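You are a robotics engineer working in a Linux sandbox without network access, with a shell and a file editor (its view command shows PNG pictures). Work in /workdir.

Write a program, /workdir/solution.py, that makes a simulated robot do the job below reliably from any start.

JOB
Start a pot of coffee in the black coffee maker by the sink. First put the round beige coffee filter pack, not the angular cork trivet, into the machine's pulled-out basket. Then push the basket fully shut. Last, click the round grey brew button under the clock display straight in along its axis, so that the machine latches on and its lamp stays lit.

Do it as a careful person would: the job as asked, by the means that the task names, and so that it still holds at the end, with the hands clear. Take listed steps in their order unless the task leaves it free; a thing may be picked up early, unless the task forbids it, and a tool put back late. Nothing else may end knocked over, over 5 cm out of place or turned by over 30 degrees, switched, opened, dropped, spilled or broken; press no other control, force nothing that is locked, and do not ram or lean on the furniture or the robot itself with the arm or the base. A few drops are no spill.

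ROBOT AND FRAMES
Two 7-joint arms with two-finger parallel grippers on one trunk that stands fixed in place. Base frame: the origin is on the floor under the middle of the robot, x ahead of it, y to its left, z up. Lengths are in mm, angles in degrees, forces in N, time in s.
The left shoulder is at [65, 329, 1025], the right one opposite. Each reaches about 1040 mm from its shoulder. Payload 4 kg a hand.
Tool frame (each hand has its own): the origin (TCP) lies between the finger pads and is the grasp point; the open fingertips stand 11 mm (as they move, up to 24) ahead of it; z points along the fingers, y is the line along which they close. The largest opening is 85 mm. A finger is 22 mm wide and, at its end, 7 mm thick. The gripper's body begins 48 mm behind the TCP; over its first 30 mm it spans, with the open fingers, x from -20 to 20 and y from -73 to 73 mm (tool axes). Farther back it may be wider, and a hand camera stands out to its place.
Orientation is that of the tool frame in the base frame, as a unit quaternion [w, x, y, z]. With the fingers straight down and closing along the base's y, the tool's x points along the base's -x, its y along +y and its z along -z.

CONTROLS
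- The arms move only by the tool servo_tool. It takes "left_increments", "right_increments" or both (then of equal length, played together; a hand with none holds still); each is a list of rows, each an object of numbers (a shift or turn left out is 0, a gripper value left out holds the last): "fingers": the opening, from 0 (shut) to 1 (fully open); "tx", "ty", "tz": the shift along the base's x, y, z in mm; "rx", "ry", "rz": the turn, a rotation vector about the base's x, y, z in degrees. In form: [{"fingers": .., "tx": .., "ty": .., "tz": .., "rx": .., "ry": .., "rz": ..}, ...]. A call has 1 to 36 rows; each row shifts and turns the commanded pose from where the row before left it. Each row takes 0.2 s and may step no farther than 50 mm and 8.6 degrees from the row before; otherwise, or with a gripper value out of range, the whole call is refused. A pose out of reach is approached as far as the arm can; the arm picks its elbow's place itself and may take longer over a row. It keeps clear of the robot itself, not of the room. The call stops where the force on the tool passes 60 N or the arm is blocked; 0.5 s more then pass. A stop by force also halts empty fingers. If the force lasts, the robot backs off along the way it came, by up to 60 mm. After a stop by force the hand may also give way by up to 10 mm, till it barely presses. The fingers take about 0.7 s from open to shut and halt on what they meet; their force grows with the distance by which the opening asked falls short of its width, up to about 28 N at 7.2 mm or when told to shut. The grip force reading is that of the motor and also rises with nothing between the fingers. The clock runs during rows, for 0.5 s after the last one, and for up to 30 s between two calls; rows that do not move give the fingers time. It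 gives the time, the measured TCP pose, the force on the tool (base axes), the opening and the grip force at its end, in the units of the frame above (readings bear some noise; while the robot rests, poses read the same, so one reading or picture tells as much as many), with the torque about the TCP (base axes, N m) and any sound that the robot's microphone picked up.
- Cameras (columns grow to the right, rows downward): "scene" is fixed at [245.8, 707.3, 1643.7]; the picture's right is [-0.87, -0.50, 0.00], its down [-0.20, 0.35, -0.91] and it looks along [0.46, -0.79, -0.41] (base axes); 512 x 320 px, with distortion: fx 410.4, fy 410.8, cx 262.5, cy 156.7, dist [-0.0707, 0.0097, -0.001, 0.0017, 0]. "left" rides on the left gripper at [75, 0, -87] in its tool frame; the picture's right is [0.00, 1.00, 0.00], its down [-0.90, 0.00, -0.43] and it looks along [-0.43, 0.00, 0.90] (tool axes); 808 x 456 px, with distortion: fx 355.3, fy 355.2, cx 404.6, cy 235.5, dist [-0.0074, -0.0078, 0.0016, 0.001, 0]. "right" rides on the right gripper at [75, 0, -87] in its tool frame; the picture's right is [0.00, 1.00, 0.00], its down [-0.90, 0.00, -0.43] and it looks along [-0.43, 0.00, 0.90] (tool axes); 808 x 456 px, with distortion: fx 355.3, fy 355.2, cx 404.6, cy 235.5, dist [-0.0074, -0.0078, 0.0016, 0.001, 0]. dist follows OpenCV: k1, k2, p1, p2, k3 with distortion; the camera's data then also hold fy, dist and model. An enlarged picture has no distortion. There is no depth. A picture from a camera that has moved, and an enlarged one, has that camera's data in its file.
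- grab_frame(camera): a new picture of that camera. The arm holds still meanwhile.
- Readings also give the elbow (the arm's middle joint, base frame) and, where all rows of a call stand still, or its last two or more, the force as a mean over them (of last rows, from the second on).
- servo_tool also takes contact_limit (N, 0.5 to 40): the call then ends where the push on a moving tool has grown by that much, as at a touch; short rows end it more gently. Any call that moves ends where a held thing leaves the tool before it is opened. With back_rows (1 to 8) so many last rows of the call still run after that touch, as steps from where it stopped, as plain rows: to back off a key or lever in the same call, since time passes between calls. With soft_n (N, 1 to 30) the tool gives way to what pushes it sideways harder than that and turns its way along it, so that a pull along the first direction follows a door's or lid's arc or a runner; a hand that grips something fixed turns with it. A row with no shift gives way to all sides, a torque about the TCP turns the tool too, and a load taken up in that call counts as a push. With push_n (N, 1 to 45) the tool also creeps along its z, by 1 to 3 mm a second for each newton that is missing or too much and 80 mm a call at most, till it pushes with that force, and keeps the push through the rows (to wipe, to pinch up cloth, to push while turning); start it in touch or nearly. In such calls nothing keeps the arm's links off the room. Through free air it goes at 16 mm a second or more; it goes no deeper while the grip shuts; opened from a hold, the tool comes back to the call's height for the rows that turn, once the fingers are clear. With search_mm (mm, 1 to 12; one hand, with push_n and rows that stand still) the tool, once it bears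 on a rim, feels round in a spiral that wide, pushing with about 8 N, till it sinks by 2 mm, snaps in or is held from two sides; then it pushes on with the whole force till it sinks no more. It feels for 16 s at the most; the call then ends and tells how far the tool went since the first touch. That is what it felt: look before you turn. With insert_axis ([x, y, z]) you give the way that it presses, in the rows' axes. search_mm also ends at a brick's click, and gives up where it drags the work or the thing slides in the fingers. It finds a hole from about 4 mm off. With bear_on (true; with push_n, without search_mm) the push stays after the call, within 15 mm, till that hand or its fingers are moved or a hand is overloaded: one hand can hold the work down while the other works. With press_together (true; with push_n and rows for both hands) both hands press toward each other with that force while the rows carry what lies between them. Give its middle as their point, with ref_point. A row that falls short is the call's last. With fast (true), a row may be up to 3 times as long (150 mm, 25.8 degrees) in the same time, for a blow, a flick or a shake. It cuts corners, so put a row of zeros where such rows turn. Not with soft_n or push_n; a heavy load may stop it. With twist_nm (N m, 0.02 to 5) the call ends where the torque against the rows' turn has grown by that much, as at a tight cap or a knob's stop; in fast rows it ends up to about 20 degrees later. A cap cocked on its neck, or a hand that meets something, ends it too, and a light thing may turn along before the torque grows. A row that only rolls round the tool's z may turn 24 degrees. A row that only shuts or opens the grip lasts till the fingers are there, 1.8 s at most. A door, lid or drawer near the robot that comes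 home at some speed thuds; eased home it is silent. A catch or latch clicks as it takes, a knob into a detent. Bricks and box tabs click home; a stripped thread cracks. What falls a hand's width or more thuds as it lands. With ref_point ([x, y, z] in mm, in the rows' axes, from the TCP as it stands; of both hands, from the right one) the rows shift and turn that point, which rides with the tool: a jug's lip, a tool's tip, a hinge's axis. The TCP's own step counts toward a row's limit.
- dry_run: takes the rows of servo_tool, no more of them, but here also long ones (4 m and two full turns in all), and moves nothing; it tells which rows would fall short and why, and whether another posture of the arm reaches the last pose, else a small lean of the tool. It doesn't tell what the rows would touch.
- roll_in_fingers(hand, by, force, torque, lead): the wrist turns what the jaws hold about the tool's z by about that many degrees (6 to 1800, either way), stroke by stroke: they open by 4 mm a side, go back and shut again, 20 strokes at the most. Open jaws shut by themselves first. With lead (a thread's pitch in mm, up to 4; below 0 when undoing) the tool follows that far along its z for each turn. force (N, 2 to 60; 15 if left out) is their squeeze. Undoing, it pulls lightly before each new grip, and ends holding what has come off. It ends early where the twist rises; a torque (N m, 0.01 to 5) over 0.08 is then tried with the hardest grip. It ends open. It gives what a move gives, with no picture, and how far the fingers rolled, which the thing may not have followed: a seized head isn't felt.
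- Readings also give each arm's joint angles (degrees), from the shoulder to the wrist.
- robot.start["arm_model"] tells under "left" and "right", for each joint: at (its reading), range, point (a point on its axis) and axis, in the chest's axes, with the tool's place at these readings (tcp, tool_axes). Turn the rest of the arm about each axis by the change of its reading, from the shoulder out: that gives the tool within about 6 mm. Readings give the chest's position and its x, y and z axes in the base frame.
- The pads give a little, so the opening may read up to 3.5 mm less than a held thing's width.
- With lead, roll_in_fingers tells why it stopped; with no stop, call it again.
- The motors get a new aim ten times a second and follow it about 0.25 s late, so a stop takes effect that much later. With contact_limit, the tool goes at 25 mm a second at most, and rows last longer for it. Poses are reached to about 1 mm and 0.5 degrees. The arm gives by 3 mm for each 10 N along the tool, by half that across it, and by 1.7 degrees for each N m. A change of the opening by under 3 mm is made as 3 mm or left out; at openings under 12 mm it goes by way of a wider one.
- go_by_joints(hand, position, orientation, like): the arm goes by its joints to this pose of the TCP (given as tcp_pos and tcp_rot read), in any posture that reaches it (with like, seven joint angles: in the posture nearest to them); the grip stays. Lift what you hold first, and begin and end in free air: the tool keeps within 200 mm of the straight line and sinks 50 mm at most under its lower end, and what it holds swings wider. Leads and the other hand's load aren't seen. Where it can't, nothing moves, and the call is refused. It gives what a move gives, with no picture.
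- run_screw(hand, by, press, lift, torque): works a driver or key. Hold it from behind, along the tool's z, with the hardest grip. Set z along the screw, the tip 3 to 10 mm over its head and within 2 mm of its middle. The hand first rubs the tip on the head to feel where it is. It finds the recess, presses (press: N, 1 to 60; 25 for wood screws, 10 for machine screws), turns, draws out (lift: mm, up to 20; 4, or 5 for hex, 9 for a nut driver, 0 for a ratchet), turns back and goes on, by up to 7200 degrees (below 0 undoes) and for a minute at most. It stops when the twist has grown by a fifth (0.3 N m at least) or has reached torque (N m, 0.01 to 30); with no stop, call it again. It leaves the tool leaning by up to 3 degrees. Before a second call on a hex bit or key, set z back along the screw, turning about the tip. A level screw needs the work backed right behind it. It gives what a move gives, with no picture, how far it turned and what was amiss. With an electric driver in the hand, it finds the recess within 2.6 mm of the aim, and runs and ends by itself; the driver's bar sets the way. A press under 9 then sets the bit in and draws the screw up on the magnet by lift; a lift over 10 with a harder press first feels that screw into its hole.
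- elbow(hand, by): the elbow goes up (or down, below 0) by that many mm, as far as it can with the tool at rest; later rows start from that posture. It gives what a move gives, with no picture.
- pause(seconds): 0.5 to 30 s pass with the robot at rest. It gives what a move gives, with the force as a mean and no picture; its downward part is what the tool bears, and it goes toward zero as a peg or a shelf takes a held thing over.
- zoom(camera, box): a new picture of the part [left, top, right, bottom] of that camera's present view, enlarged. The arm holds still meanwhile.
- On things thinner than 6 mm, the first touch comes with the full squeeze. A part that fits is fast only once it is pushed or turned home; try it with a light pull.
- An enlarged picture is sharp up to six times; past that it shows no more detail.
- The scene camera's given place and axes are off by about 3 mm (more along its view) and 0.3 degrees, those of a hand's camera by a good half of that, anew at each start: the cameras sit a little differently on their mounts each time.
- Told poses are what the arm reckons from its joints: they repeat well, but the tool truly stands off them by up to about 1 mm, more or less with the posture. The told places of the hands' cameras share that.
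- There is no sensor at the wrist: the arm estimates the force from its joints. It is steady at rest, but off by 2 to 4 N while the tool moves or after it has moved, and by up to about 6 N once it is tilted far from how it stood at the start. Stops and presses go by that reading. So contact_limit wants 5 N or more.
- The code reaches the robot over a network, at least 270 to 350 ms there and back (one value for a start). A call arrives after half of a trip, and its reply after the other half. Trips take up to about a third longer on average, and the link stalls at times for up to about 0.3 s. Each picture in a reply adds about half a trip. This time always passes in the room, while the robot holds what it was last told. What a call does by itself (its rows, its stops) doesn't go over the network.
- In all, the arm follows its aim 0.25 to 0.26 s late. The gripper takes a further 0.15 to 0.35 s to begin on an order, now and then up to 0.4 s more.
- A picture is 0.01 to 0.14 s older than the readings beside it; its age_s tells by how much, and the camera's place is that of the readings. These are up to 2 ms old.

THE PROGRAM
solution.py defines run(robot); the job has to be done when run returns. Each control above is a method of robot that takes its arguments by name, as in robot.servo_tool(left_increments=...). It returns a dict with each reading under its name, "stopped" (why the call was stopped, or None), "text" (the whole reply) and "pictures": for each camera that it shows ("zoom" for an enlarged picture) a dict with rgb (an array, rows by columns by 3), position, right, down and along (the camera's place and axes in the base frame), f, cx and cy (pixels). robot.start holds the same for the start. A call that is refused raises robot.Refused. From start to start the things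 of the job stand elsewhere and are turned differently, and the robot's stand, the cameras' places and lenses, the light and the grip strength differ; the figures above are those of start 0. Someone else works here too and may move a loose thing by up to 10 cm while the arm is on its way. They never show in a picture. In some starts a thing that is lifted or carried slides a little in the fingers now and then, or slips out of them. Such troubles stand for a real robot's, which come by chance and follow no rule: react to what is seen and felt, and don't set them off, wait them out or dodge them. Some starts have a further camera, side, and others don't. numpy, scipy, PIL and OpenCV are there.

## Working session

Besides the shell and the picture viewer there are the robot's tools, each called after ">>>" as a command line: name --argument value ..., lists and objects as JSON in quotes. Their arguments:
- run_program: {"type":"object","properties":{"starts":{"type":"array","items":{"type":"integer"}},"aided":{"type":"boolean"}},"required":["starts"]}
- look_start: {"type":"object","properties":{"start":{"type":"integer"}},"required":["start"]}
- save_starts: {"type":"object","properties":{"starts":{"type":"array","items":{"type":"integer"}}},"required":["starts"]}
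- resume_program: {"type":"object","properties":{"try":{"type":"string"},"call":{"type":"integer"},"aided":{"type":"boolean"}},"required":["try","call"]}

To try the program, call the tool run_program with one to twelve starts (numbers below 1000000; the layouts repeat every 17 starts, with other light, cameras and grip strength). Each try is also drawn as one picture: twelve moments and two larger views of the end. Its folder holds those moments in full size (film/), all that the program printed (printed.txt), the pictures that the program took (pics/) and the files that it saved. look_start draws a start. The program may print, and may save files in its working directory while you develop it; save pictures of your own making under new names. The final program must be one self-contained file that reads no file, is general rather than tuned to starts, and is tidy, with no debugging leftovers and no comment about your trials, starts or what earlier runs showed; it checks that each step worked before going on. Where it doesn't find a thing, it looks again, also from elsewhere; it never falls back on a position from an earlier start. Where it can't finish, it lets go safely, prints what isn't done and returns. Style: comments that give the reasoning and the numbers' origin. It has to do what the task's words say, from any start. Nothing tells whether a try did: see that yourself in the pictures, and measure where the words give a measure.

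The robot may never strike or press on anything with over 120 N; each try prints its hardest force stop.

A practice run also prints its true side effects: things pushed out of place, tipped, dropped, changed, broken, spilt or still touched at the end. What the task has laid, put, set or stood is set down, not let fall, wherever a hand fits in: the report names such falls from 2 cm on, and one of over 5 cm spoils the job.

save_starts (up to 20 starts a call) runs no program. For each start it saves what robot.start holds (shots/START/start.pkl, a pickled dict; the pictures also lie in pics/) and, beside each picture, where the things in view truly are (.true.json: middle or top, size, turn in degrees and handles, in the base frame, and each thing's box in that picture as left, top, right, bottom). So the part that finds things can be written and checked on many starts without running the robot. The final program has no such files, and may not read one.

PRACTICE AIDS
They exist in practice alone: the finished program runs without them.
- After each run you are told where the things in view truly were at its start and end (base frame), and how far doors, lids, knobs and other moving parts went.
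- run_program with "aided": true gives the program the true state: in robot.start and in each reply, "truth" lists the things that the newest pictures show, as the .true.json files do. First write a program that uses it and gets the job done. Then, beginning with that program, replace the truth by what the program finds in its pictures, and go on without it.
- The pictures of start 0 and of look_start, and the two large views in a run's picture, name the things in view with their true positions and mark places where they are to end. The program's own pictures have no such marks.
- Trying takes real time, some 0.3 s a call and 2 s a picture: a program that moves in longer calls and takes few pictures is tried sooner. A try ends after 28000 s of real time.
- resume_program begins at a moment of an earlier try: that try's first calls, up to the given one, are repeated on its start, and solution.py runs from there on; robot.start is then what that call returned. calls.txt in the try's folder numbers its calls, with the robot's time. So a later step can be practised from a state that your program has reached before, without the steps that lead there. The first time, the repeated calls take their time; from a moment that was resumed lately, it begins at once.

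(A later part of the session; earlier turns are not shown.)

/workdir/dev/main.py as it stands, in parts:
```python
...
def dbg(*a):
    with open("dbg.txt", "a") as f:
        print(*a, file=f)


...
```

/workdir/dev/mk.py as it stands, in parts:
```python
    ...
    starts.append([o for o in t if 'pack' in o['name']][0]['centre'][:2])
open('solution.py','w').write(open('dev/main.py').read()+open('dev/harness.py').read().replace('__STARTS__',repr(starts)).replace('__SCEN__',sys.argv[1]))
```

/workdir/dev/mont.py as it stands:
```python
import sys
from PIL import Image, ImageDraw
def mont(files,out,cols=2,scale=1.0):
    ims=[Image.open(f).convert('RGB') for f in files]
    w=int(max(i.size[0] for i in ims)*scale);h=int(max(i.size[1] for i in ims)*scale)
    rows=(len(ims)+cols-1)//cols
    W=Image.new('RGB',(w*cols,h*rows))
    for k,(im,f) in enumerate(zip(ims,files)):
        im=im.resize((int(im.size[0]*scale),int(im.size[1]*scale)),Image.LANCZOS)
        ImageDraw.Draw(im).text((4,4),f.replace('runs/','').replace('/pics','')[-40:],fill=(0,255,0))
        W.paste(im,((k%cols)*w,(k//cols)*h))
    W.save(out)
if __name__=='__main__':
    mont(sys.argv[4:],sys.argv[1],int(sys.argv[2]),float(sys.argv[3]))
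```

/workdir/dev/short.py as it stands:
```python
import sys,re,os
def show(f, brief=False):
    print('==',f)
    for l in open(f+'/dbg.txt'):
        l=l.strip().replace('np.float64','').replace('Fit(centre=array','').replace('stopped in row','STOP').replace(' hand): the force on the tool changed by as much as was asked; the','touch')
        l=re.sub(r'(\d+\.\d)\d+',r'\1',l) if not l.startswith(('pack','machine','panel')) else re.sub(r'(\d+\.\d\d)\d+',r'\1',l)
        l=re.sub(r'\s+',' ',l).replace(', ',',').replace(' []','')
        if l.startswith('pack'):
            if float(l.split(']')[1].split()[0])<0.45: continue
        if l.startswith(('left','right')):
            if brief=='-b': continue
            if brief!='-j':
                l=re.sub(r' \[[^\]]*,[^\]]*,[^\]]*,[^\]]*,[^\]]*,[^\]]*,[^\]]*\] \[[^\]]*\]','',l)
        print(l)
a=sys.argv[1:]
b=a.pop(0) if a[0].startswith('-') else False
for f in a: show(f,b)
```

```bash
cd /workdir && sed -n 1,420p solution.py
```

```text
"""Start a pot of coffee: filter pack into the basket, basket shut, brew button.

The left hand's camera measures the machine, the right hand fetches the pack
and pushes the basket home, and the left hand, which faces the control panel,
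presses the button. Every place comes from this run's pictures; the constants
are the shapes of the things and of the hand. Lengths in mm, angles in degrees.
"""
from collections import namedtuple

import cv2
import numpy as np
from scipy.ndimage import map_coordinates, maximum_filter
from scipy.spatial.transform import Rotation

UP = np.array([0.0, 0.0, 1.0])

# The machine's shape, measured by triangulation with the hand cameras.
BUTTON_RADIUS = 9.4
CLOCK_ABOVE_BUTTON = 35.0
LAMP_RIGHT_OF_BUTTON = 21.0
PANEL_BEHIND_BUTTON = 4.0       # the clock and the lamp lie this far behind its face
AXIS_BEHIND_BUTTON = 94.0       # upright axis of the head, the shut basket and the carafe
BUTTON_ABOVE_COUNTER = 249.0
RIM_BELOW_BUTTON = 15.3
BASKET_RADIUS = 78.0
BAND_HEIGHT = 19.5              # the metal band that runs round the basket under its rim
BASKET_DEPTH = 31.0
BASKET_TRAVEL = 140.0
TAB_REACH = 107.0               # from the basket's middle to the end of its tab
TAB_BELOW_RIM = 15.0

# The pack is a puck with chamfered faces, widest along a low band at mid-height.
PACK_RADIUS = 41.8
PACK_HEIGHT = 20.0
PACK_BAND = 6.0

# The hand. Its camera always rides on top, where it is clear of the counter.
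JAWS = 85.0
SHUT_TIP = 24.0                 # shut fingertips ahead of the TCP
CORNER_DROP = 15.0              # lowest corner of a slanted open finger under the TCP
PACK_FOOT = 17.0                # underside of a freshly gripped pack under the TCP
WRIST_BEHIND = 310.0
WRIST_REACH = 718.0             # 1040 mm of reach less the hand, and a little bend left
RIGHT_SHOULDER = np.array([65.0, -329.0, 1025.0])
HAND_BALLS = np.array(          # x, y, z in the tool frame and radius: the open hand's bulk
    [[0, side * y, z, r] for side in (-1, 1)
     for y, z, r in ((46, 0, 12), (50, -22, 14), (56, -48, 20), (42, -75, 26))]
    + [[82, 0, -99, 22]]
    + [[58, y, -151, 24] for y in (-30, 0, 30)]
    + [[0, 0, z, 46] for z in range(-110, -351, -30)], float)

# The pack rises to the rim this far from the basket's middle: both radii and 15 mm.
LIFT_DISTANCE = 135.0
# Fingers point this far left of the button's axis while they carry the pack. That
# keeps the hand between the head and the tab, and the wrist before the wall cabinet.
CARRY_ANGLE = 39.0
# The force estimate wanders by up to 4 N in motion, so a touch needs more than that.
TOUCH = 6.0
# Force limits for one push after another, till it works. The first bottoms the button
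# (about 4 N) whatever the estimate's error, and stays under the 12 N that shift the machine.
PUSHES = (10, 14, 20, 28)
ATTEMPTS = 10


def dbg(*a):
    with open("dbg.txt", "a") as f:
        print(*a, file=f)


class Trouble(Exception):
    """A step did not work."""


def direction(heading):
    """The level unit vector at this angle from the base's x."""
    return np.array([np.cos(np.radians(heading)), np.sin(np.radians(heading)), 0.0])


def bearing(vector):
    return np.degrees(np.arctan2(vector[1], vector[0]))


def level(point, z):
    return np.array([point[0], point[1], z])


def aim(heading, pitch):
    """Fingers along the heading and pitched down, closing level, camera on top."""
    sin, cos = np.sin(np.radians(pitch)), np.cos(np.radians(pitch))
    z = cos * direction(heading) - sin * UP
    x = sin * direction(heading) + cos * UP
    return Rotation.from_matrix(np.column_stack([x, np.cross(z, x), z]))


# ---------------------------------------------------------------- seeing

class View:
    """A picture with its camera model and the part that the fingers hide."""

    def __init__(self, picture, fingers=()):
        self.rgb = cv2.GaussianBlur(picture["rgb"].astype(np.float32), (0, 0), 0.8)
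        # Steps in the logarithm don't depend on exposure, colour cast or shadow.
        self.tone = np.log(self.rgb + 12)
        self.eye = np.array(picture["position"], float)
        self.axes = np.array([picture[k] for k in ("right", "down", "along")], float)
        self.focal = np.array([picture["f"], picture.get("fy", picture["f"])])
        self.centre = np.array([picture["cx"], picture["cy"]])
        self.dist = np.array(picture.get("dist", np.zeros(5)), float)
        self.free = np.ones(self.rgb.shape[:2], np.uint8)
        for corners in fingers:
            hull = cv2.convexHull(np.round(self.pixels(corners)).astype(np.int32))
            cv2.fillConvexPoly(self.free, hull, 0)

    def pixels(self, points):
        x, y, z = np.moveaxis((points - self.eye) @ self.axes.T, -1, 0)
        # The clamps put what lies behind or far beside the lens outside the picture.
        x, y = (np.clip(c / np.maximum(z, 1e-3), -1.6, 1.6) for c in (x, y))
        k1, k2, p1, p2, k3 = self.dist
        r2 = x * x + y * y
        radial = 1 + r2 * (k1 + r2 * (k2 + r2 * k3))
        u = x * radial + 2 * p1 * x * y + p2 * (r2 + 2 * x * x)
        v = y * radial + 2 * p2 * x * y + p1 * (r2 + 2 * y * y)
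        return np.stack([u, v], -1) * self.focal + self.centre

    def ray(self, pixel):
        flat = (np.array(pixel, float) - self.centre) / self.focal
        x, y = cv2.undistortPoints(flat.reshape(1, 1, 2), np.eye(3), self.dist).ravel()
        ray = np.array([x, y, 1.0]) @ self.axes
        return ray / np.linalg.norm(ray)

    def sample(self, image, points, order=1):
        """The image's three channels at these places; NaN where they can't be seen."""
        where = np.moveaxis(self.pixels(points), -1, 0)[::-1]
        values = np.stack([map_coordinates(image[..., c], where, order=order) for c in range(3)], -1)
        values[map_coordinates(self.free, where, order=0) == 0] = np.nan
        return values

    def colour(self, points):
        """Median colour of those places that can be seen."""
        values = self.sample(self.rgb, points)
        values = values[~np.isnan(values[:, 0])]
        return np.median(values, axis=0) if len(values) else np.zeros(3)


def circle(count, first=(1, 0, 0), second=(0, 1, 0)):
    """Unit spokes and tangents of a circle in the plane of two axes."""
    angles = np.linspace(0, 2 * np.pi, count, endpoint=False)[:, None]
    first, second = np.array(first, float), np.array(second, float)
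    return (np.cos(angles) * first + np.sin(angles) * second,
            np.cos(angles) * second - np.sin(angles) * first)


# An outline gives, for a camera at to_eye from a thing's middle, points on the edges of
# its bright part, the tangents there, and the directions from bright to dark.

def pack_outline(to_eye):
    spokes, tangents = circle(72)
    # Where the band faces the camera its lower edge bounds the pack, elsewhere its upper.
    height = np.where(spokes @ to_eye > PACK_RADIUS, -PACK_BAND / 2, PACK_BAND / 2)
    return PACK_RADIUS * spokes + height[:, None] * UP, tangents, spokes


def band_outline(to_eye):
    """Both edges of the near side of the basket's band, from the rim's middle."""
    spokes, tangents = circle(90)
    near = spokes @ to_eye > BASKET_RADIUS + 0.03 * np.linalg.norm(to_eye)
    top, ups = BASKET_RADIUS * spokes[near], np.tile(UP, (near.sum(), 1))
    return (np.vstack([top, top - BAND_HEIGHT * UP]), np.vstack([tangents[near]] * 2),
            np.vstack([ups, -ups]))


def button_outline(heading):
    spokes, tangents = circle(36, direction(heading + 90), UP)
    return lambda to_eye: (BUTTON_RADIUS * spokes, tangents, spokes)


def grid(centre, spans, step):
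    """Places round the centre, as an array indexed by x, y and z."""
    steps = [np.arange(-(span // step), span // step + 1) * step for span in spans]
    return centre + np.stack(np.meshgrid(*steps, indexing="ij"), -1)


def likely_places(views, outline, places, gap, count=1):
    """The places of a grid where the outline best parts bright from dark, best first."""
    score = np.zeros(places.shape[:-1])
    middle = places.reshape(-1, 3).mean(axis=0)
    for view in views:
        points, _, outward = outline(view.eye - middle)
        for point, out in zip(points[::2], outward[::2]):
            inner, outer = (view.sample(view.tone, places + point + s * gap * out, 0) for s in (-1, 1))
            # Each point's say is capped, so that a few strong edges can't outvote the shape.
            score += np.nan_to_num(np.clip((inner - outer).mean(axis=-1), -0.2, 0.45))
    peaks = score == maximum_filter(score, 7)
    return places[peaks][np.argsort(-score[peaks])[:count]]


Fit = namedtuple("Fit", "centre support seen")


def fit_outline(views, outline, centre, reach, known=()):
    """Move an outline onto the pictures' edges, except along the known directions.

    Tells what share of its visible part lies on an edge, and what share is visible.
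    """
    centre = np.array(centre, float)
    for span in (reach, reach, reach / 2, 2.0, 2.0):
        offsets = np.arange(-span - 1, span + 1.01, 0.25)
        normals, misses, strengths, visible = [], [], [], []
        for view in views:
            points, tangents, outward = outline(view.eye - centre)
            profile = view.sample(view.tone, centre + points[:, None] + outward[:, None] * offsets[:, None])
            visible.append(~np.isnan(profile).any(axis=(1, 2)))
            # The fall over 2 mm in the best channel: red against the counter, blue against wood.
            fall = np.nan_to_num(profile[:, :-8] - profile[:, 8:]).max(axis=-1)
            # An edge holds the outline's point to the plane through the eye and the tangent.
            normal = np.cross(tangents, centre + points - view.eye)
            normal /= np.linalg.norm(normal, axis=1, keepdims=True)
            normals.append(normal)
            misses.append(offsets[4:-4][fall.argmax(axis=1)] * (normal * outward).sum(axis=1))
            strengths.append(fall.max(axis=1))
        normals, misses, strengths, visible = map(np.concatenate, (normals, misses, strengths, visible))
        edge = visible & (strengths > 0.12)
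        if edge.sum() < 10:
            return Fit(centre, 0.0, visible.mean())
        stiffness = 0.02 * np.eye(3) + sum(1e4 * np.outer(k, k) for k in known)
        shift = np.zeros(3)
        for scale in np.geomspace(span, 0.7, 8):
            weighted = normals.T * edge / (1 + ((misses - normals @ shift) / scale) ** 2) ** 2
            shift = np.linalg.solve(weighted @ normals + stiffness, weighted @ misses)
        centre += shift
    on_edge = edge & (np.abs(misses - normals @ shift) < 1.0)
    return Fit(centre, on_edge.sum() / visible.sum(), visible.mean())


def find_clock(view):
    """The ray to the middle of the clock, the only strongly cyan thing, or None."""
    red, green, blue = np.moveaxis(view.rgb, -1, 0)
    # Cyan beyond what a camera's cast gives to white, blurred till the digits form one blob.
    glow = cv2.GaussianBlur(np.maximum(np.minimum(green, blue) - 1.1 * red, 0), (0, 0), 5)
    if glow.max() < 2:
        return None
    _, labels = cv2.connectedComponents((glow > 0.3 * glow.max()).astype(np.uint8))
    # The digits outshine their glow, and their box is centred whatever the time.
    light = np.where(labels == labels.flat[glow.argmax()], blue, 0)
    rows, columns = np.nonzero(light > 0.7 * light.max())
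    return view.ray([(columns.min() + columns.max()) / 2, (rows.min() + rows.max()) / 2])


def crossing(eyes, rays):
    """The point nearest to all rays, and by how much the farthest misses it."""
    across = [np.eye(3) - np.outer(ray, ray) for ray in rays]
    point = np.linalg.lstsq(sum(across), sum(a @ e for a, e in zip(across, eyes)), rcond=None)[0]
    return point, max(np.linalg.norm(a @ (point - e)) for a, e in zip(across, eyes))


def find_pack(view, near, span, drops=(0,), least_support=0.62):
    """The pack's middle within span of a place, or of those lower by the drops, or None.

    The trivet has the same colour, but its straight sides fit half a circle at best.
    """
    spokes, _ = circle(12)
    top = np.vstack([r * spokes for r in (10, 20, 28)]) + PACK_HEIGHT / 2 * UP
    # Fingers hide up to two thirds of it, too much to tell it from the trivet in a wide search.
    least_seen = 0.4 if span > 40 else 0.33
    # Where the chamfer is in shade a far-reaching fit may snap to the top face's edge instead,
    # so a short-reaching one from the expected place competes with those from the likely places.
    seeds = [(near, 3.0)]
    for drop in drops:
        places = grid(near - drop * UP, (span, span, 0), 4.0)
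        seeds += [(place, 7.0) for place in likely_places([view], pack_outline, places, 5.0, 5)]
    best = None
    for place, reach in seeds:
        fit = fit_outline([view], pack_outline, place, reach)
        red, green, blue = view.colour(fit.centre + top)
        beige = red > 60 and red > 0.95 * green and green > 0.95 * blue and blue > 0.22 * red
        dbg("pack", np.round(fit.centre, 1), round(fit.support, 2), round(fit.seen, 2), int(red), int(green), int(blue))
        if beige and fit.support > least_support and fit.seen > least_seen and abs(fit.centre[2] - place[2]) < 30:
            best, least_support = fit.centre, fit.support
    return best


class Machine:
    """Where the coffee maker stands, from its button and its basket's rim."""

    def __init__(self, button, basket):
        self.button = button
        # The basket slides square to the button's axis, so the two fix the machine's turn.
        span = (basket - button)[:2]
        self.opening = np.sqrt(max(span @ span - AXIS_BEHIND_BUTTON ** 2, 0))
        self.heading = bearing(span) + np.degrees(np.arctan2(self.opening, AXIS_BEHIND_BUTTON))
        self.inward = direction(self.heading)
        self.shutward = direction(self.heading + 90)
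        self.counter = button[2] - BUTTON_ABOVE_COUNTER

    @property
    def axis(self):
        """Where the rim's middle is when the basket is shut."""
        return self.button + AXIS_BEHIND_BUTTON * self.inward - RIM_BELOW_BUTTON * UP

    @property
    def basket(self):
        return self.axis - self.opening * self.shutward

    def clearance(self, position, rotation):
        """Distance from the open hand to the machine, taken as upright cylinders."""
        axis = self.axis
        rim = self.basket[2]
        solids = ((axis, 88, self.counter, rim + 100),                           # base, carafe, head
                  (axis + 115 * self.inward, 70, self.counter, rim + 100),       # water tower
                  (self.basket, 80, rim - 21, rim),                              # band
                  (self.basket, 60, rim - 45, rim),                              # bowl
                  (self.basket - 92 * self.shutward, 23, rim - 22, rim - 10))    # tab
        balls = position + rotation.apply(HAND_BALLS[:, :3])
        gaps = [np.hypot(np.maximum(np.linalg.norm((balls - centre)[:, :2], axis=1) - radius, 0),
                         balls[:, 2] - np.clip(balls[:, 2], low, high))
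                for centre, radius, low, high in solids]
        return np.min(gaps - HAND_BALLS[:, 3])


# ---------------------------------------------------------------- moving

class Arm:
    def __init__(self, robot, side):
        self.robot, self.side, self.reply = robot, side, robot.start

    def reading(self, name):
        return self.reply[f"{self.side}_{name}"]

    @property
    def position(self):
        return np.array(self.reading("tcp_pos"), float)

    @property
    def rotation(self):
        return Rotation.from_quat(np.roll(self.reading("tcp_rot"), -1))

    @property
    def heading(self):
        return bearing(self.rotation.apply([0, 1, 0])) + 90

    @property
    def width(self):
        return self.reading("gripper_width")

    @property
    def grip_force(self):
        return self.reading("gripper_force")

    def play(self, rows, **options):
        """Run rows in as few calls as allowed; tells why they stopped, or None."""
        for first in range(0, len(rows), 36):
            self.reply = self.robot.servo_tool(**{f"{self.side}_increments": rows[first:first + 36]}, **options)
            dbg( self.side, self.reply["t"], self.position, self.reading("force"), self.width, self.reading("gripper_force"), self.reading("joint angles"), self.reading("elbow"), (self.reply["stopped"] or "")[:90], [l for l in self.reply["text"].split("\n") if "heard" in l])
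            if self.reply["stopped"]:
                break
        return self.reply["stopped"]

    def rows(self, poses, step, fingers=None):
        """Even rows along straight lines through (position, rotation) poses."""
        rows, here, turned = [], self.position, self.rotation
        for position, rotation in poses:
            shift = position - here
            turn = (rotation * turned.inv()).as_rotvec(degrees=True)
            count = int(max(np.linalg.norm(shift) / step, np.linalg.norm(turn) / 7)) + 1
            row = dict(zip(("tx", "ty", "tz", "rx", "ry", "rz"), (np.r_[shift, turn] / count).tolist()))
            rows += [row if fingers is None else {**row, "fingers": fingers}] * count
            here, turned = position, rotation
        return rows

    def is_at(self, position, rotation, tolerance):
        """Whether the hand is within that many mm of the pose, and half as many degrees."""
        turn = np.degrees((rotation * self.rotation.inv()).magnitude())
        return max(np.linalg.norm(position - self.position), 2 * turn) < tolerance

    def move(self, *poses, step=30.0, fingers=None):
        """Go through free air, and make sure that the hand got there."""
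        stopped = self.play(self.rows(poses, step, fingers))
        if not stopped and not self.is_at(*poses[-1], 4):
            stopped = self.play(self.rows(poses[-1:], 10.0))
        if stopped or not self.is_at(*poses[-1], 10):
            raise Trouble(f"the {self.side} hand did not get where it should ({stopped or 'out of reach'})")

    def swing(self, position, rotation):
        """Go by joints, through wide free air, into the posture farthest from the joints' limits."""
        middle = np.mean(self.robot.start["arm_model"][self.side]["range"], axis=1)
        try:
            self.reply = self.robot.go_by_joints(hand=self.side, position=position.tolist(), like=middle.tolist(),
                                                 orientation=np.roll(rotation.as_quat(), 1).tolist())
            dbg(self.side, self.reply["t"], self.position, self.reading("force"), self.width, self.reading("gripper_force"), self.reading("joint angles"), self.reading("elbow"), "swing", self.reply["stopped"])
        except self.robot.Refused as r:
            dbg("REFUSED", r)
            # No such path: a straight one may still do.
            self.move((position, rotation))

    def feel(self, position, rotation, step, limit=TOUCH):
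        """Go in short rows, so that a touch ends the move gently; tells whether one did."""
        return bool(self.play(self.rows([(position, rotation)], step), contact_limit=limit))

    def grip(self, opening):
        """Ask for this opening in mm, and outwait the jaws' delay (0.75 s) and the force's first peak."""
        self.play([{"fingers": float(opening / JAWS)}] * 5)

    def look(self):
        picture = self.robot.grab_frame(camera=self.side)["pictures"][self.side]
        # Each finger as two boxes (x, y outward of the pad, z): the tip and its linkage.
        ahead = SHUT_TIP - 13 * (self.width / JAWS) ** 2
        boxes = (((-13, 13), (-1, 14), (ahead + 1, ahead - 40)), ((-18, 18), (0, 45), (ahead - 36, -60)))
        fingers = [self.position + self.rotation.apply(
            [[x, side * (self.width / 2 + y), z] for x in xs for y in ys for z in zs])
            for xs, ys, zs in boxes for side in (-1, 1)]
        return View(picture, fingers)


# ---------------------------------------------------------------- the job

class Job:
    def __init__(self, robot):
        self.robot = robot
        self.left, self.right = Arm(robot, "left"), Arm(robot, "right")
        self.machine = None
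```

```bash
cd /workdir && sed -n 420,850p solution.py
```

```text
        self.machine = None

    # -- the machine

    def sight_clock(self):
        """Triangulate the clock from two places in the free air where the left hand starts."""
        left = self.left
        # Far enough out for the elbow to bend no more than it can, and about level with the clock.
        first = left.position + [170, -80, 70]
        left.swing(first, aim(-28, 0))
        for heading, rise in ((-28, 0), (-50, 40), (-5, 40), (-28, -60), (-28, 70)):
            eyes, rays = [], []
            for offset in ([0, 0, rise], [-10, -130, rise]):
                left.move((first + offset, aim(heading, 0)), fingers=1.0)
                view = left.look()
                ray = find_clock(view)
                if ray is not None:
                    eyes.append(view.eye)
                    rays.append(ray)
            if len(rays) == 2:
                clock, miss = crossing(eyes, rays)
                dbg("clock", clock, miss)
                if miss < 6 and 200 < (clock - eyes[0]) @ rays[0] < 900:
                    return clock, bearing(rays[0])
        raise Trouble("the coffee maker's clock is not to be seen")

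    def face_panel(self, button, heading, distance, fingers=None):
        """Point the left hand at the button from this far, and look."""
        self.left.move((button - distance * direction(heading), aim(heading, 0)), fingers=fingers)
        return self.left.look()

    def measure_machine(self):
        clock, sight = self.sight_clock()
        guess = clock - CLOCK_ABOVE_BUTTON * UP - PANEL_BEHIND_BUTTON * direction(sight)
        # Two views some 30 degrees apart give depth about as well as they give direction.
        for distance, sides in ((190, (25, -8)), (150, (15, -15)), (230, (32, 0))):
            views = [self.face_panel(guess, sight + side, distance) for side in sides]
            outline = button_outline(sight)
            place = likely_places(views, outline, grid(guess, (24, 24, 10), 1.5), 2.0)[0]
            button = fit_outline(views, outline, place, 3.0)
            # Seen from the front the basket stands out to the right, somewhere along its travel.
            guess_rim = (button.centre - RIM_BELOW_BUTTON * UP + AXIS_BEHIND_BUTTON * direction(sight)
                         - BASKET_TRAVEL * direction(sight + 90))
            place = likely_places(views, band_outline, grid(guess_rim, (100, 100, 0), 3.0), 3.0)[0]
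            basket = fit_outline(views, band_outline, place, 5.0, known=[UP])
            machine = Machine(button.centre, basket.centre)
            dbg("machine", button, basket, machine.heading, machine.opening)
            if button.support > 0.5 and basket.support > 0.4 and abs(machine.opening - BASKET_TRAVEL) < 25:
                self.machine = machine
                self.park_left()
                return
        raise Trouble("the brew button and the pulled-out basket could not be made out")

    def park_left(self):
        machine = self.machine
        self.left.move((machine.button - 280 * machine.inward, aim(machine.heading, 0)))

    def measure_panel(self):
        """Measure anew, from straight ahead, the button and how far the basket stands out."""
        machine = self.machine
        turn = Rotation.from_euler("z", machine.heading, degrees=True).as_matrix()
        for distance in (150, 190, 120):
            views = [self.face_panel(machine.button, machine.heading, distance)]
            outline = button_outline(machine.heading)
            places = machine.button + grid(np.zeros(3), (0, 24, 6), 1.5) @ turn.T
            button = fit_outline(views, outline, likely_places(views, outline, places, 2.0)[0], 3.0,
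                                 known=[machine.inward])
            if button.support < 0.5:
                continue
            machine.button = button.centre
            places = machine.axis - np.arange(-6, BASKET_TRAVEL + 10, 2.0)[:, None] * machine.shutward
            place = likely_places(views, band_outline, places, 2.0)[0]
            # The band's edges run mostly along its travel, so a fit can settle a few mm short.
            basket = max((fit_outline(views, band_outline, place + shift * machine.shutward, 3.0, [machine.inward])
                          for shift in (0, -6, 6)), key=lambda fit: fit.support)
            dbg("panel", button, basket, (machine.axis - basket.centre) @ machine.shutward)
            if basket.support > 0.3:
                machine.opening = (machine.axis - basket.centre) @ machine.shutward
                return
        raise Trouble("the machine's front could not be made out")

    # -- the pack

    @property
    def carry_heading(self):
        return self.machine.heading + CARRY_ANGLE

    @property
    def carry_height(self):
        """TCP height at which the pack passes 15 mm over the rim, 46 mm over the floor."""
        return self.machine.basket[2] + PACK_FOOT + 15

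    @property
    def carry_pitch(self):
        """As steep as the reach allows: that keeps the knuckles off the basket's rim."""
        above = level(self.machine.basket - 20 * direction(self.carry_heading), self.carry_height)
        for pitch in (48, 45, 42, 39):
            wrist = above - aim(self.carry_heading, pitch).apply([0, 0, WRIST_BEHIND])
            if np.linalg.norm(wrist - RIGHT_SHOULDER) < WRIST_REACH:
                break
        return pitch

    def lift_spot(self, z):
        """Over open counter beside the basket, short of both the sink and the front edge."""
        return level(self.machine.basket - LIFT_DISTANCE * direction(self.carry_heading), z)

    def outside(self, position, heading):
        """The place straight back from this one where the hand is out from under the basket."""
        ahead = direction(heading)
        return position - max((position - self.machine.basket) @ ahead + LIFT_DISTANCE + 10, 0) * ahead

    def withdraw(self):
        """Take the right hand up from what it is at, and back out of the machine's way."""
        right, machine = self.right, self.machine
        here, rotation = right.position, right.rotation
        if here[2] > machine.basket[2] - BASKET_DEPTH:
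            floor = self.carry_height if np.linalg.norm((here - machine.basket)[:2]) < 100 else 0
        else:
            floor = machine.counter + CORNER_DROP + PACK_HEIGHT + 4
            if machine.clearance(level(here, floor), rotation) < 3:
                floor = 0
        raised = level(here, max(here[2], floor))
        for place, step in ((raised, 8.0), (self.outside(raised, right.heading), 20.0)):
            if np.linalg.norm(place - right.position) > 3:
                right.move((place, rotation), step=step)

    def lookout(self, back=310, aside=0, turn=0, pitch=40):
        """A pose from which the right hand's camera overlooks the counter round the basket."""
        place = (self.machine.basket - back * direction(self.carry_heading)
                 + aside * direction(self.carry_heading + 90))
        return level(place, self.machine.counter + 180), aim(self.carry_heading + turn, pitch)

    def unwind(self):
        """Draw the right hand back as far as it gets, and give its arm an easy posture there.

        Straight moves wind the wrist up toward its limits whenever they pass its stretched pose.
        """
        if self.right.play(self.right.rows([self.lookout()], 30.0)):
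            raise Trouble("the right hand met something on its way back")
        self.right.swing(*self.lookout())

    def search_pack(self):
        """Look over the counter, from further places if need be."""
        machine = self.machine
        near = level(machine.basket - 60 * direction(self.carry_heading), machine.counter + PACK_HEIGHT / 2)
        for offsets in ((), (300, -110, 5, 30), (300, 110, -10, 35), (370, 0, 0, 50), (220, -60, -15, 25)):
            self.right.move(self.lookout(*offsets), fingers=1.0)
            view = self.right.look()
            pack = find_pack(view, near, 300)
            if pack is not None:
                # From afar its size tells the distance poorly; the counter's height tells it better.
                ray = pack - view.eye
                return view.eye + ray * (near[2] - view.eye[2]) / ray[2]
        return None

    def plan_grasp(self, pack, attempt):
        """Heading and pitch nearest to the carrying ones that keep the hand off the machine."""
        turns = np.roll([0, -12, 12], -attempt).tolist() + [-24, 24]
        best = (-np.inf, None, None)
        for pitch in (self.carry_pitch, 40, 32, 26):
            for turn in turns:
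                heading = self.carry_heading + turn
                top = level(pack, pack[2] - PACK_HEIGHT / 2 + CORNER_DROP + 22)
                way = np.linspace(top, self.outside(top - 70 * direction(heading), heading), 12)
                room = min(self.machine.clearance(place - dip * UP, aim(heading, pitch))
                           for place in way for dip in (0, 22))
                if room > 8:
                    return heading, pitch
                best = max(best, (room, heading, pitch))
        if best[0] < 0:
            raise Trouble("the pack lies too close to the machine for the hand")
        return best[1:]

    def straddle(self, pack, heading, pitch):
        """Bring the open fingers to both sides of the pack; gives its middle as last seen.

        The pack is only 1 to 5 mm narrower than the open jaws, and a finger that came
        down on its chamfer would jam. So the fingers come down behind its middle and
        slide forward, which centres it. It may be moved meanwhile: look at each stop.
        """
        right, rotation, ahead = self.right, aim(heading, pitch), direction(heading)

        def spot(back, gap):
            """TCP behind the pack's middle, with the fingers' corners this gap over its foot."""
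            return pack - back * ahead + (CORNER_DROP - PACK_HEIGHT / 2 + gap) * UP

        right.move((self.outside(spot(70, 24), heading) + 15 * UP, rotation),
                   (self.outside(spot(70, 24), heading), rotation), (spot(70, 24), rotation), step=20.0)
        # 7 mm clears the sink's rim and still meets the band; each look must confirm the last.
        for back, tolerance in ((32, 15), (0, 5)):
            seen = find_pack(right.look(), pack, 130)
            if seen is None or np.linalg.norm((seen - pack)[:2]) > tolerance:
                raise Trouble("the pack is no longer where it was")
            pack = seen
            if right.feel(spot(back, 7), rotation, 3.0):
                raise Trouble("a finger met something on its way round the pack")
        seen = find_pack(right.look(), pack, 12)
        if seen is None or abs((seen - right.position) @ direction(heading + 90)) > 6:
            raise Trouble("the pack is not between the fingers")
        # The band is low: touch the counter, and grip from just above it.
        pack = level(right.position + ((seen - right.position) @ ahead) * ahead, pack[2])
        if right.feel(spot(0, -10), rotation, 0.8):
            right.feel(right.position + 2 * UP, rotation, 1.0)
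        if right.position[2] > spot(0, 10)[2]:
            raise Trouble("the fingers do not get down beside the pack")
        return seen

    def squeeze(self):
        """Grip the pack lightly: it weighs well under 1 N, and it crumples from about 18 N.

        It is 80 to 84 mm across as it lies, and the force grows by some 3 N with each mm
        that is asked for less. The jaws take no step under 3 mm, so each one starts from open.
        """
        for opening in np.arange(81.0, 71.0, -1.5):
            self.right.grip(opening)
            if self.right.grip_force > 7:
                return
            self.right.grip(JAWS)
        raise Trouble("the fingers missed the pack")

    def holding(self):
        return self.right.width > 70 and self.right.grip_force > 1.2

    def slide(self, gripped):
        """Where the held pack is from the TCP, with its height counted from that at the grip.

        Shade on its chamfer falsifies the height by a few mm, but in both looks alike.
        """
        right = self.right
        origin = right.position + gripped * UP
        pack = find_pack(right.look(), origin, 16, (0, 8, 16)) if self.holding() else None
        if pack is None:
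            raise Trouble("the pack is not held squarely")
        dbg("slide", pack - origin)
        # The grip slackens when the pack turns a flat side to the pads.
        if right.grip_force < 4.5:
            right.grip(right.width - 4)
        return pack - origin

    def let_go(self):
        """Lower a held pack till the basket or the counter bears it, open, and withdraw."""
        right, machine = self.right, self.machine
        rotation, floor = right.rotation, machine.counter
        if self.holding():
            if right.position[2] > machine.counter + 60:
                if np.linalg.norm((right.position - machine.basket)[:2]) < 25:
                    floor = machine.basket[2] - BASKET_DEPTH
                else:
                    self.withdraw()
                    right.move((self.lift_spot(right.position[2]), rotation),
                               (self.lift_spot(floor + 45), rotation), step=20.0)
            # Quickly through the height by which the pack may hang low, then slowly.
            if not right.feel(level(right.position, min(right.position[2], floor + 25)), rotation, 2.0):
                right.feel(level(right.position, floor + CORNER_DROP - 9), rotation, 0.8)
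        right.grip(JAWS)
        self.withdraw()

    def fetch_pack(self, pack, attempt):
        """One go at taking the pack from the counter to just over the basket's floor."""
        right, machine = self.right, self.machine
        heading, pitch = self.plan_grasp(pack, attempt)
        dbg("grasp", pack, heading, pitch)
        pack = self.straddle(pack, heading, pitch)
        self.squeeze()
        gripped = pack[2] - right.position[2]
        rotation, raised = right.rotation, right.position + 25 * UP
        right.move((raised, rotation), step=6.0)
        # The pads reach only 8 mm under the pack's middle. Down here a new grip costs little.
        if self.slide(gripped)[2] < -8 and attempt < ATTEMPTS - 3:
            raise Trouble("the pack slid down in the fingers")
        right.move((self.outside(raised, heading), rotation),
                   (self.lift_spot(raised[2]), aim(self.carry_heading, pitch)), step=15.0)
        if pitch < self.carry_pitch:
            raise Trouble("the hand is too flat for the basket and has to take the pack anew")
        carried, ahead = aim(self.carry_heading, self.carry_pitch), direction(self.carry_heading)
        right.move((self.lift_spot(self.carry_height), carried), step=20.0)
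        # Carry the pack's own middle to the basket's, higher by as much as it has sunk.
        slide = self.slide(gripped)
        over = level(machine.basket - slide, self.carry_height + np.clip(-slide[2] - 3, 0, 20))
        right.move((self.lift_spot(over[2]), carried), (over - 25 * ahead, carried), (over - 15 * UP, carried),
                   step=15.0)

    def pack_in_basket(self):
        """Look down into the basket: the pack must lie on its floor, under the rim."""
        right, machine = self.right, self.machine
        rest = machine.basket + (PACK_HEIGHT / 2 - BASKET_DEPTH) * UP
        for back, pitch in ((145, 38), (110, 40)):
            place = level(machine.basket - back * direction(self.carry_heading), self.carry_height + 10)
            rotation = aim(self.carry_heading, pitch)
            right.move((level(right.position, place[2]), rotation), (place, rotation))
            # Shade blurs its near edge there, but nothing else in the black basket is beige.
            pack = find_pack(right.look(), rest, 40, least_support=0.45)
            dbg("in basket", None if pack is None else pack - rest)
            if pack is not None:
                break
        self.withdraw()
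        return pack is not None and np.linalg.norm((pack - rest)[:2]) < 25 and pack[2] < rest[2] + 12

    def reopen_basket(self):
        """The basket runs so lightly that a bump slides it in: draw it out by its wall."""
        right, machine = self.right, self.machine
        self.measure_panel()
        # With less than 45 mm of it out, the fingers don't fit in beside the head.
        if 45 < machine.opening < BASKET_TRAVEL - 10:
            rotation = aim(self.carry_heading, self.carry_pitch)
            hook = machine.basket - 52 * machine.shutward - 8 * UP - rotation.apply([0, 0, SHUT_TIP])
            above = level(hook, self.carry_height + 5)
            right.move((level(right.position, above[2]), rotation),
                       (self.outside(above, self.carry_heading), rotation), (above, rotation), fingers=0.0)
            right.feel(hook, rotation, 1.5)
            right.feel(right.position - (BASKET_TRAVEL - machine.opening + 20) * machine.shutward, rotation, 2.0)
            right.move((level(right.position + 8 * machine.shutward, above[2]), rotation), step=6.0)
            right.move((self.outside(right.position, self.carry_heading), rotation), fingers=1.0)
            self.measure_panel()
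        self.park_left()
        if machine.opening < BASKET_TRAVEL - 15:
            raise Trouble("the basket has slid in and does not come out again")

    def load_pack(self):
        self.right.swing(*self.lookout())
        for attempt in range(ATTEMPTS):
            pack = self.search_pack()
            if pack is None:
                if self.pack_in_basket():
                    return
                raise Trouble("the filter pack is not to be seen")
            try:
                self.fetch_pack(pack, attempt)
            except Trouble as trouble:
                print(f"Trying again: {trouble}.")
                self.let_go()
                self.reopen_basket()
            else:
                self.let_go()
            if self.right.position[2] > self.machine.basket[2] and self.pack_in_basket():
                return
            self.unwind()
        raise Trouble("the filter pack could not be carried to the basket")

    # -- the basket and the button

    def shut_basket(self):
        right, machine = self.right, self.machine
        way = machine.shutward
        # Nearly level and turned a little to the front, the arm stays clear of the wall cabinet.
        rotation = aim(machine.heading + 78, 8)
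        home = machine.axis - TAB_REACH * way - TAB_BELOW_RIM * UP - rotation.apply([0, 0, SHUT_TIP])
        clear = home - (BASKET_TRAVEL + 35) * way
        around = level(machine.basket - 175 * direction(machine.heading + 60), home[2] + 10)
        # Coming from above, the wrist passes its stretched pose on the side that doesn't wind it up.
        self.unwind()
        right.move((self.lift_spot(self.carry_height), aim(self.carry_heading, self.carry_pitch)))
        right.move((around, aim(machine.heading + 60, 18)), (clear, rotation), fingers=0.0)
        # The machine stands loose on the counter, so push no harder than the basket needs.
        for limit in PUSHES:
            right.move((home - (machine.opening + 15) * way, rotation), step=15.0)
            if not (machine.opening > 12 and right.feel(home - 9 * way, rotation, 4.0, limit)):
                right.feel(home + (8 + 0.3 * limit) * way, rotation, 0.6, limit)
            dbg("push", (right.position - home) @ way)
            right.move((right.position - 25 * way, rotation), step=6.0)
            self.measure_panel()
            # The band's place is measured to about 1.5 mm.
            if machine.opening < 2.0:
                right.move((clear, rotation))
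                return
        raise Trouble(f"the basket still stands out by {machine.opening:.0f} mm")

    def lamp_lit(self, view):
        """The lit lamp shines as brightly as the display's letters; unlit, a quarter as bright."""
        machine = self.machine
        panel = machine.button + PANEL_BEHIND_BUTTON * machine.inward
        patch = np.array([[0, a, b] for a in (-1, 0, 1) for b in (-1, 0, 1)], float)
        patch = Rotation.from_euler("z", machine.heading, degrees=True).apply(patch)
        lamp = max(view.colour(panel - LAMP_RIGHT_OF_BUTTON * machine.shutward + shift + 0.7 * patch)[0]
                   for shift in 1.2 * patch)
        line = panel + CLOCK_ABOVE_BUTTON * UP + np.linspace(-15, 15, 60)[:, None] * machine.shutward
        letters = np.percentile(np.nan_to_num(view.sample(view.rgb, line)[:, 2]), 90)
        dbg("lamp", lamp, letters)
        return lamp > 0.65 * letters

    def press_button(self):
        left, machine = self.left, self.machine
        rotation = aim(machine.heading, 0)
        for limit in PUSHES:
            touch = machine.button - SHUT_TIP * machine.inward
            left.move((touch - 30 * machine.inward, rotation), fingers=0.0)
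            left.feel(touch - 6 * machine.inward, rotation, 3.0)
            # The button travels 3 mm; its end stop, not the distance, ends the press.
            left.feel(touch + (8 + 0.3 * limit) * machine.inward, rotation, 0.5, limit)
            dbg("press", (left.position - touch) @ machine.inward)
            left.move((touch - 20 * machine.inward, rotation), step=5.0)
            self.face_panel(machine.button, machine.heading, 120, fingers=0.0)
            self.robot.pause(seconds=2)
            if self.lamp_lit(left.look()):
                self.park_left()
                return
            self.measure_panel()
        raise Trouble("the lamp does not stay lit")

    def stand_clear(self):
        """After a failure: set down what is held, and take both hands away."""
        if self.machine is not None:
            for step in (self.let_go, self.park_left):
                try:
                    step()
                except (Trouble, self.robot.Refused) as trouble:
                    print(f"Could not stand clear: {trouble}.")


def run(robot):
    job = Job(robot)
    steps = [("find the coffee maker", job.measure_machine),
             ("put the filter pack into the basket", job.load_pack),
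             ("push the basket shut", job.shut_basket),
             ("switch the machine on", job.press_button)]
    for index, (_, step) in enumerate(steps):
        try:
            step()
        except (Trouble, robot.Refused) as trouble:
            job.stand_clear()
            print(f"Stopped: {trouble}. Not done: {'; '.join(name for name, _ in steps[index:])}.")
            return
    print("The pack is in the basket, the basket is shut and the lamp is lit.")
```

```bash
cd /workdir && ls runs/021_start116 runs/021_start116/pics | head -80; python dev/short.py runs/021_start116 | cut -c1-220 | head -120
```

```text
runs/021_start116:
calls.txt
dbg.txt
film
film.png
pics
printed.txt
solution.py

runs/021_start116/pics:
000_left.json
000_left.png
000_right.json
000_right.png
000_scene.json
000_scene.png
004_left.json
004_left.png
006_left.json
006_left.png
009_left.json
009_left.png
011_left.json
011_left.png
017_right.json
017_right.png
020_right.json
020_right.png
022_right.json
022_right.png
025_right.json
025_right.png
042_right.json
042_right.png
050_left.json
050_left.png
056_right.json
056_right.png
059_right.json
059_right.png
061_right.json
061_right.png
064_right.json
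064_right.png
075_right.json
075_right.png
079_right.json
079_right.png
090_right.json
090_right.png
104_left.json
104_left.png
112_left.json
112_left.png
114_left.json
114_left.png
== runs/021_start116
left 9.2 [ 543.5 255.4 1199.5] [1.5,1.5,1.7] 85.3 0.1 swing None
left 10.2 [ 544.3 255.7 1199.3] [1.5,0.6,1.3] 85.3 0.1
left 12.5 [ 533.1 124.2 1198.8] [0.9,1.8,0.3] 85.3 0.0
clock [ 801.7 29.6 1203.3] 0.3
left 14.8 [ 614.7 77.5 1168.6] [-0.9,2.5,2.4] 85.3 0.0
left 17.8 [ 668. 171.3 1169.1] [1.1,0.9,2.0] 85.3 0.1
machine ([ 796.66,32.48,1168.58]),support=(0.93),seen=(1.0)) ([ 799.99,-136.56,1153.28]),support=(0.73),seen=(1.0)) -32.64 140.54
left 20.4 [ 560.8 182.6 1168.5] [1.1,1.2,0.3] 85.3 0.0
right 30.4 [ 491.8 -171.1 1100. ] [1.2,-2.1,2.4] 85.3 0.0 swing None
right 31.4 [ 491.7 -170.9 1098.9] [0.6,-1.9,2.6] 85.3 0.0
pack [675.6 -97.4 933.1] 0.99 1.0 199 165 119
pack [675.6 -97.4 933. ] 0.99 1.0 199 165 119
pack [675.6 -97.4 933. ] 0.99 1.0 199 165 119
pack [675.6 -97.4 933.1] 0.99 1.0 199 165 119
grasp [678.1 -96.5 929.5] 6.3 48
right 35.9 [ 609. -103. 958.6] [1.1,-2.0,3.6] 85.3 0.0
pack [676.2 -96.7 929.8] 1.0 1.0 180 147 101
pack [676.2 -96.7 929.9] 1.0 1.0 180 148 101
pack [676.2 -96.7 929.9] 1.0 1.0 180 148 101
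pack [676.2 -96.7 929.9] 1.0 1.0 180 148 101
pack [676.2 -96.7 929.9] 1.0 1.0 180 148 101
pack [676.2 -96.7 929.9] 1.0 1.0 180 148 101
right 40.1 [ 644. -101.1 942.2] [0.5,-2.1,2.4] 85.3 0.1
pack [676.2 -96.8 929.7] 0.99 1.0 138 106 65
pack [676.2 -96.8 929.7] 0.99 1.0 138 106 65
right 43.7 [675.6 -96.5 942. ] [1.6,-1.6,3.8] 85.3 0.1
pack [676. -96.6 929.8] 1.0 0.64 157 132 94
pack [676. -96.6 929.7] 1.0 0.62 157 132 94
right 48.2 [675.8 -96.2 937. ] [1.3,-2.6,4.1] 85.3 0.0 STOP 15 (righttouch
right 49.6 [675.5 -96.1 938.2] [1.3,-2.4,2.9] 85.3 0.0
right 51.5 [675.6 -96.3 938.5] [0.7,-1.9,2.9] 81.1 0.1
right 53.5 [675.6 -96.3 938.5] [0.4,-1.5,1.6] 85.3 0.0
right 55.7 [675.6 -96.3 938.6] [0.3,-1.3,1.8] 80.3 0.5
right 58.0 [675.6 -96.3 938.6] [0.3,-1.5,1.6] 85.3 0.1
right 60.2 [675.6 -96.3 938.7] [0.3,-1.3,2.1] 80.1 2.8
right 62.2 [675.6 -96.3 938.7] [0.2,-1.3,1.6] 85.3 0.0
right 64.4 [675.5 -96.5 939. ] [0.1,-1.2,2.5] 80.1 6.5
right 66.5 [675.3 -96.3 937.9] [1.4,-2.1,1.5] 85.3 0.1
right 68.9 [675.4 -96.3 939.1] [1.8,-2.0,4.0] 79.6 8.2
right 71.6 [676.1 -96.6 963.2] [1.5,-1.8,2.7] 78.8 8.9
pack [678.1 -97.9 940.9] 1.0 0.67 183 156 114
pack [678.1 -98. 941. ] 1.0 0.67 183 156 114
pack [678.1 -98. 941. ] 1.0 0.67 183 156 114
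pack [678.1 -98. 941. ] 1.0 0.67 183 156 114
slide [ 1.9 -1.3 -12.9]
right 74.8 [676.7 -96.7 951. ] [-0.6,-1.7,3.7] 78.8 9.4 STOP 10 (righttouch
right 76.8 [675.8 -96.9 951.1] [0.0,-1.5,3.8] 85.3 0.1
right 77.8 [675.3 -96.8 959.3] [0.7,-1.9,3.2] 85.3 0.0
right 79.1 [650.9 -99.5 958.1] [0.0,-2.0,1.6] 85.3 0.0
left 80.9 [ 670.7 113.7 1168.4] [0.6,2.7,1.9] 85.3 0.1
panel ([ 796.64 ,32.45,1169.17]),support=(1.0),seen=(1.0)) ([ 800.10,-136.39,1153.41]),support=(0.66),seen=(1.0)) 140.30
left 83.3 [ 560.4 183.6 1169.8] [3.0,0.4,1.3] 85.3 0.1
right 86.6 [ 491.4 -170. 1100.2] [1.2,-2.6,2.6] 85.3 0.1
right 87.8 [ 492.1 -171.1 1099.7] [0.4,-2.6,2.8] 85.3 0.1 swing None
right 88.8 [ 491.6 -170.3 1099.9] [1.0,-3.0,3.8] 85.3 0.0
pack [676. -98.6 933.6] 1.0 1.0 193 161 114
pack [676.1 -98.6 933.4] 1.0 1.0 193 161 114
pack [676. -98.6 933.6] 0.99 1.0 193 161 114
pack [676. -98.6 933.6] 1.0 1.0 193 161 114
grasp [678.9 -97.5 929.5] -5.6 48
right 93.4 [609.7 -90.5 958.5] [0.1,-1.0,3.5] 85.3 0.1
pack [676.9 -97.9 929.8] 1.0 1.0 161 131 86
pack [676.9 -97.9 929.8] 1.0 1.0 161 131 86
pack [676.9 -97.9 929.7] 1.0 1.0 161 131 86
pack [676.9 -97.9 929.8] 1.0 1.0 161 131 86
pack [676.9 -97.9 929.8] 1.0 1.0 161 131 86
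right 97.7 [644.4 -94.8 941.2] [1.4,-1.3,2.6] 85.3 0.1
pack [676.8 -98. 929.5] 1.0 1.0 149 119 77
pack [676.8 -98. 929.5] 1.0 1.0 149 118 77
pack [676.8 -98. 929.5] 1.0 1.0 148 118 77
right 101.3 [676.8 -98. 941.4] [-0.1,-2.3,2.8] 85.3 0.1
pack [676.7 -98.2 929.7] 1.0 0.61 161 135 95
pack [676.7 -98.3 929.7] 1.0 0.61 161 135 95
right 105.6 [677.4 -97.6 935.2] [0.1,-1.5,4.3] 85.3 0.1 STOP 15 (righttouch
right 107.0 [677.2 -97.7 936.9] [0.2,-1.1,3.4] 85.3 0.1
right 109.0 [677.2 -97.7 937. ] [0.0,-1.2,3.6] 82.7 2.1
right 110.8 [677.2 -97.7 937. ] [0.0,-1.2,3.4] 85.3 0.0
right 112.8 [677. -97.6 937.4] [-0.1,-1.0,4.5] 82.7 5.2
right 114.7 [677. -97.7 937.2] [0.1,-1.1,3.7] 84.8 0.1
right 116.9 [677. -97.6 938.2] [0.2,-1.1,4.8] 82.4 7.6
right 118.7 [676.7 -97.6 962.3] [1.5,-0.9,2.2] 81.1 6.2
pack [677.3 -99.3 953. ] 1.0 0.56 162 137 99
pack [677.3 -99.3 953. ] 1.0 0.54 162 137 99
pack [677.3 -99.3 953.1] 1.0 0.54 162 137 99
pack [677.3 -99.3 953. ] 1.0 0.54 162 137 99
slide [ 0.5 -1.6 -0.8]
right 121.5 [ 666.1 -152.2 963.5] [0.8,-2.3,1.9] 81.1 4.8
right 124.7 [ 665.4 -150.4 1185.2] [0.3,-2.1,2.1] 81.1 5.7
pack [ 666.4 -152. 1176.2] 0.97 0.54 172 139 94
pack [ 666.4 -151.9 1176.2] 0.97 0.54 172 139 94
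pack [ 666.4 -152. 1176.2] 0.97 0.54 172 139 94
pack [ 666.4 -152. 1176.2] 0.97 0.54 172 139 94
slide [ 1.0 -1.5 -0.5]
right 128.4 [ 799.6 -134.6 1170.7] [-0.4,-2.9,2.0] 81.1 6.0
right 131.6 [ 799.5 -135.2 1147.9] [1.7,-3.7,2.7] 81.1 5.6
right 136.2 [ 799.5 -134.7 1139.8] [1.2,-2.5,3.9] 81.1 5.6 STOP 19 (righttouch
right 138.2 [ 799.5 -134.7 1139.9] [1.1,-2.6,2.7] 85.3 0.1
right 140.2 [ 799.1 -135.2 1185.9] [0.4,-1.3,2.4] 85.3 0.1
right 142.6 [ 656.5 -151.6 1186.1] [2.0,-2.7,2.2] 85.3 0.0
right 144.1 [ 655.7 -151.7 1195.6] [1.6,-1.6,3.6] 85.3 0.2
pack [ 800.4 -136.4 1133.8] 0.78 1.0 146 119 82
pack [ 806.8 -135.8 1130.1] 0.81 1.0 148 122 84
pack [ 806.8 -135.8 1130.1] 0.79 1.0 148 122 84
pack [ 807.1 -135.8 1129.9] 0.82 1.0 148 122 84
in basket [ 7.0 0.6 -3.0]
right 147.0 [ 492. -170.3 1099.7] [1.3,-1.6,3.8] 85.3 0.1
right 150.6 [ 492.1 -170.3 1099.6] [1.5,-2.2,3.5] 85.3 0.1 swing None
right 152.8 [ 665.4 -151.9 1185.3] [1.1,-1.0,3.2] 85.3 0.1
right 155.8 [ 706.9 -272.3 1142.5] [1.8,-4.0,2.6] 0.0 17.4
right 157.1 [ 717.7 -255.6 1142.5] [1.0,-3.8,3.4] 0.0 17.2
right 165.1 [ 793.6 -137.4 1142.8] [1.1,-5.2,2.8] 0.0 17.3
right 166.1 [ 795.4 -133.8 1142.7] [-0.9,-3.4,2.9] 0.0 16.4
right 171.6 [ 798.8 -128. 1142.7] [-0.6,-4.9,3.0] 0.0 17.4 STOP 23 (righttouch
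push -3.6
right 173.4 [ 785.7 -148.7 1142.9] [0.4,-3.8,3.2] 0.0 17.2
left 175.2 [ 670.2 113. 1169.3] [0.3,1.6,1.5] 85.3 0.1
panel ([ 796.44,32.14,1169.08]),support=(1.0),seen=(1.0)) ([ 875.12,-19.28,1153.85 ]),support=(0.74),seen=(1.0)) 0.86
right 177.8 [ 707.3 -272.4 1141.8] [2.2,-4.2,3.2] 0.0 16.8
left 180.1 [ 750.9 61.2 1168.3] [0.0,1.3,0.8] 0.0 17.5
```

```bash
cd /workdir && cp solution.py dev/sol_v5_dbg.py && python - <<'EOF'
import re
s = open('dev/main.py').read()
assert s == open('solution.py').read()
s = s.replace('''def dbg(*a):
    with open("dbg.txt", "a") as f:
        print(*a, file=f)


''', '')
s = "\n".join(l for l in s.split("\n") if not l.strip().startswith("dbg("))
s = s.replace("except self.robot.Refused as r:", "except self.robot.Refused:")
open('solution.py','w').write(s)
EOF
grep -n "dbg\|open(" solution.py; python -m pyflakes solution.py 2>&1 | head; awk 'length>115{print FILENAME": "FNR": "length}' solution.py; python -c "import solution"; python - <<'EOF'
import re,ast
s=open('/workdir/solution.py').read()
t=ast.parse(s)
names=[n.targets[0].id for n in t.body if isinstance(n,ast.Assign)]+[n.name for n in ast.walk(t) if isinstance(n,(ast.FunctionDef,ast.ClassDef))]
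for n in names:
    c=len(re.findall(r'\b'+n+r'\b',s))
    if c<2: print("unused",n)
EOF
python dev/mont.py dev/lamps021.png 4 0.5 $(for d in runs/021_*; do ls $d/pics/*_left.png | tail -1; done)
```

```text
python3.13: No module named pyflakes
```

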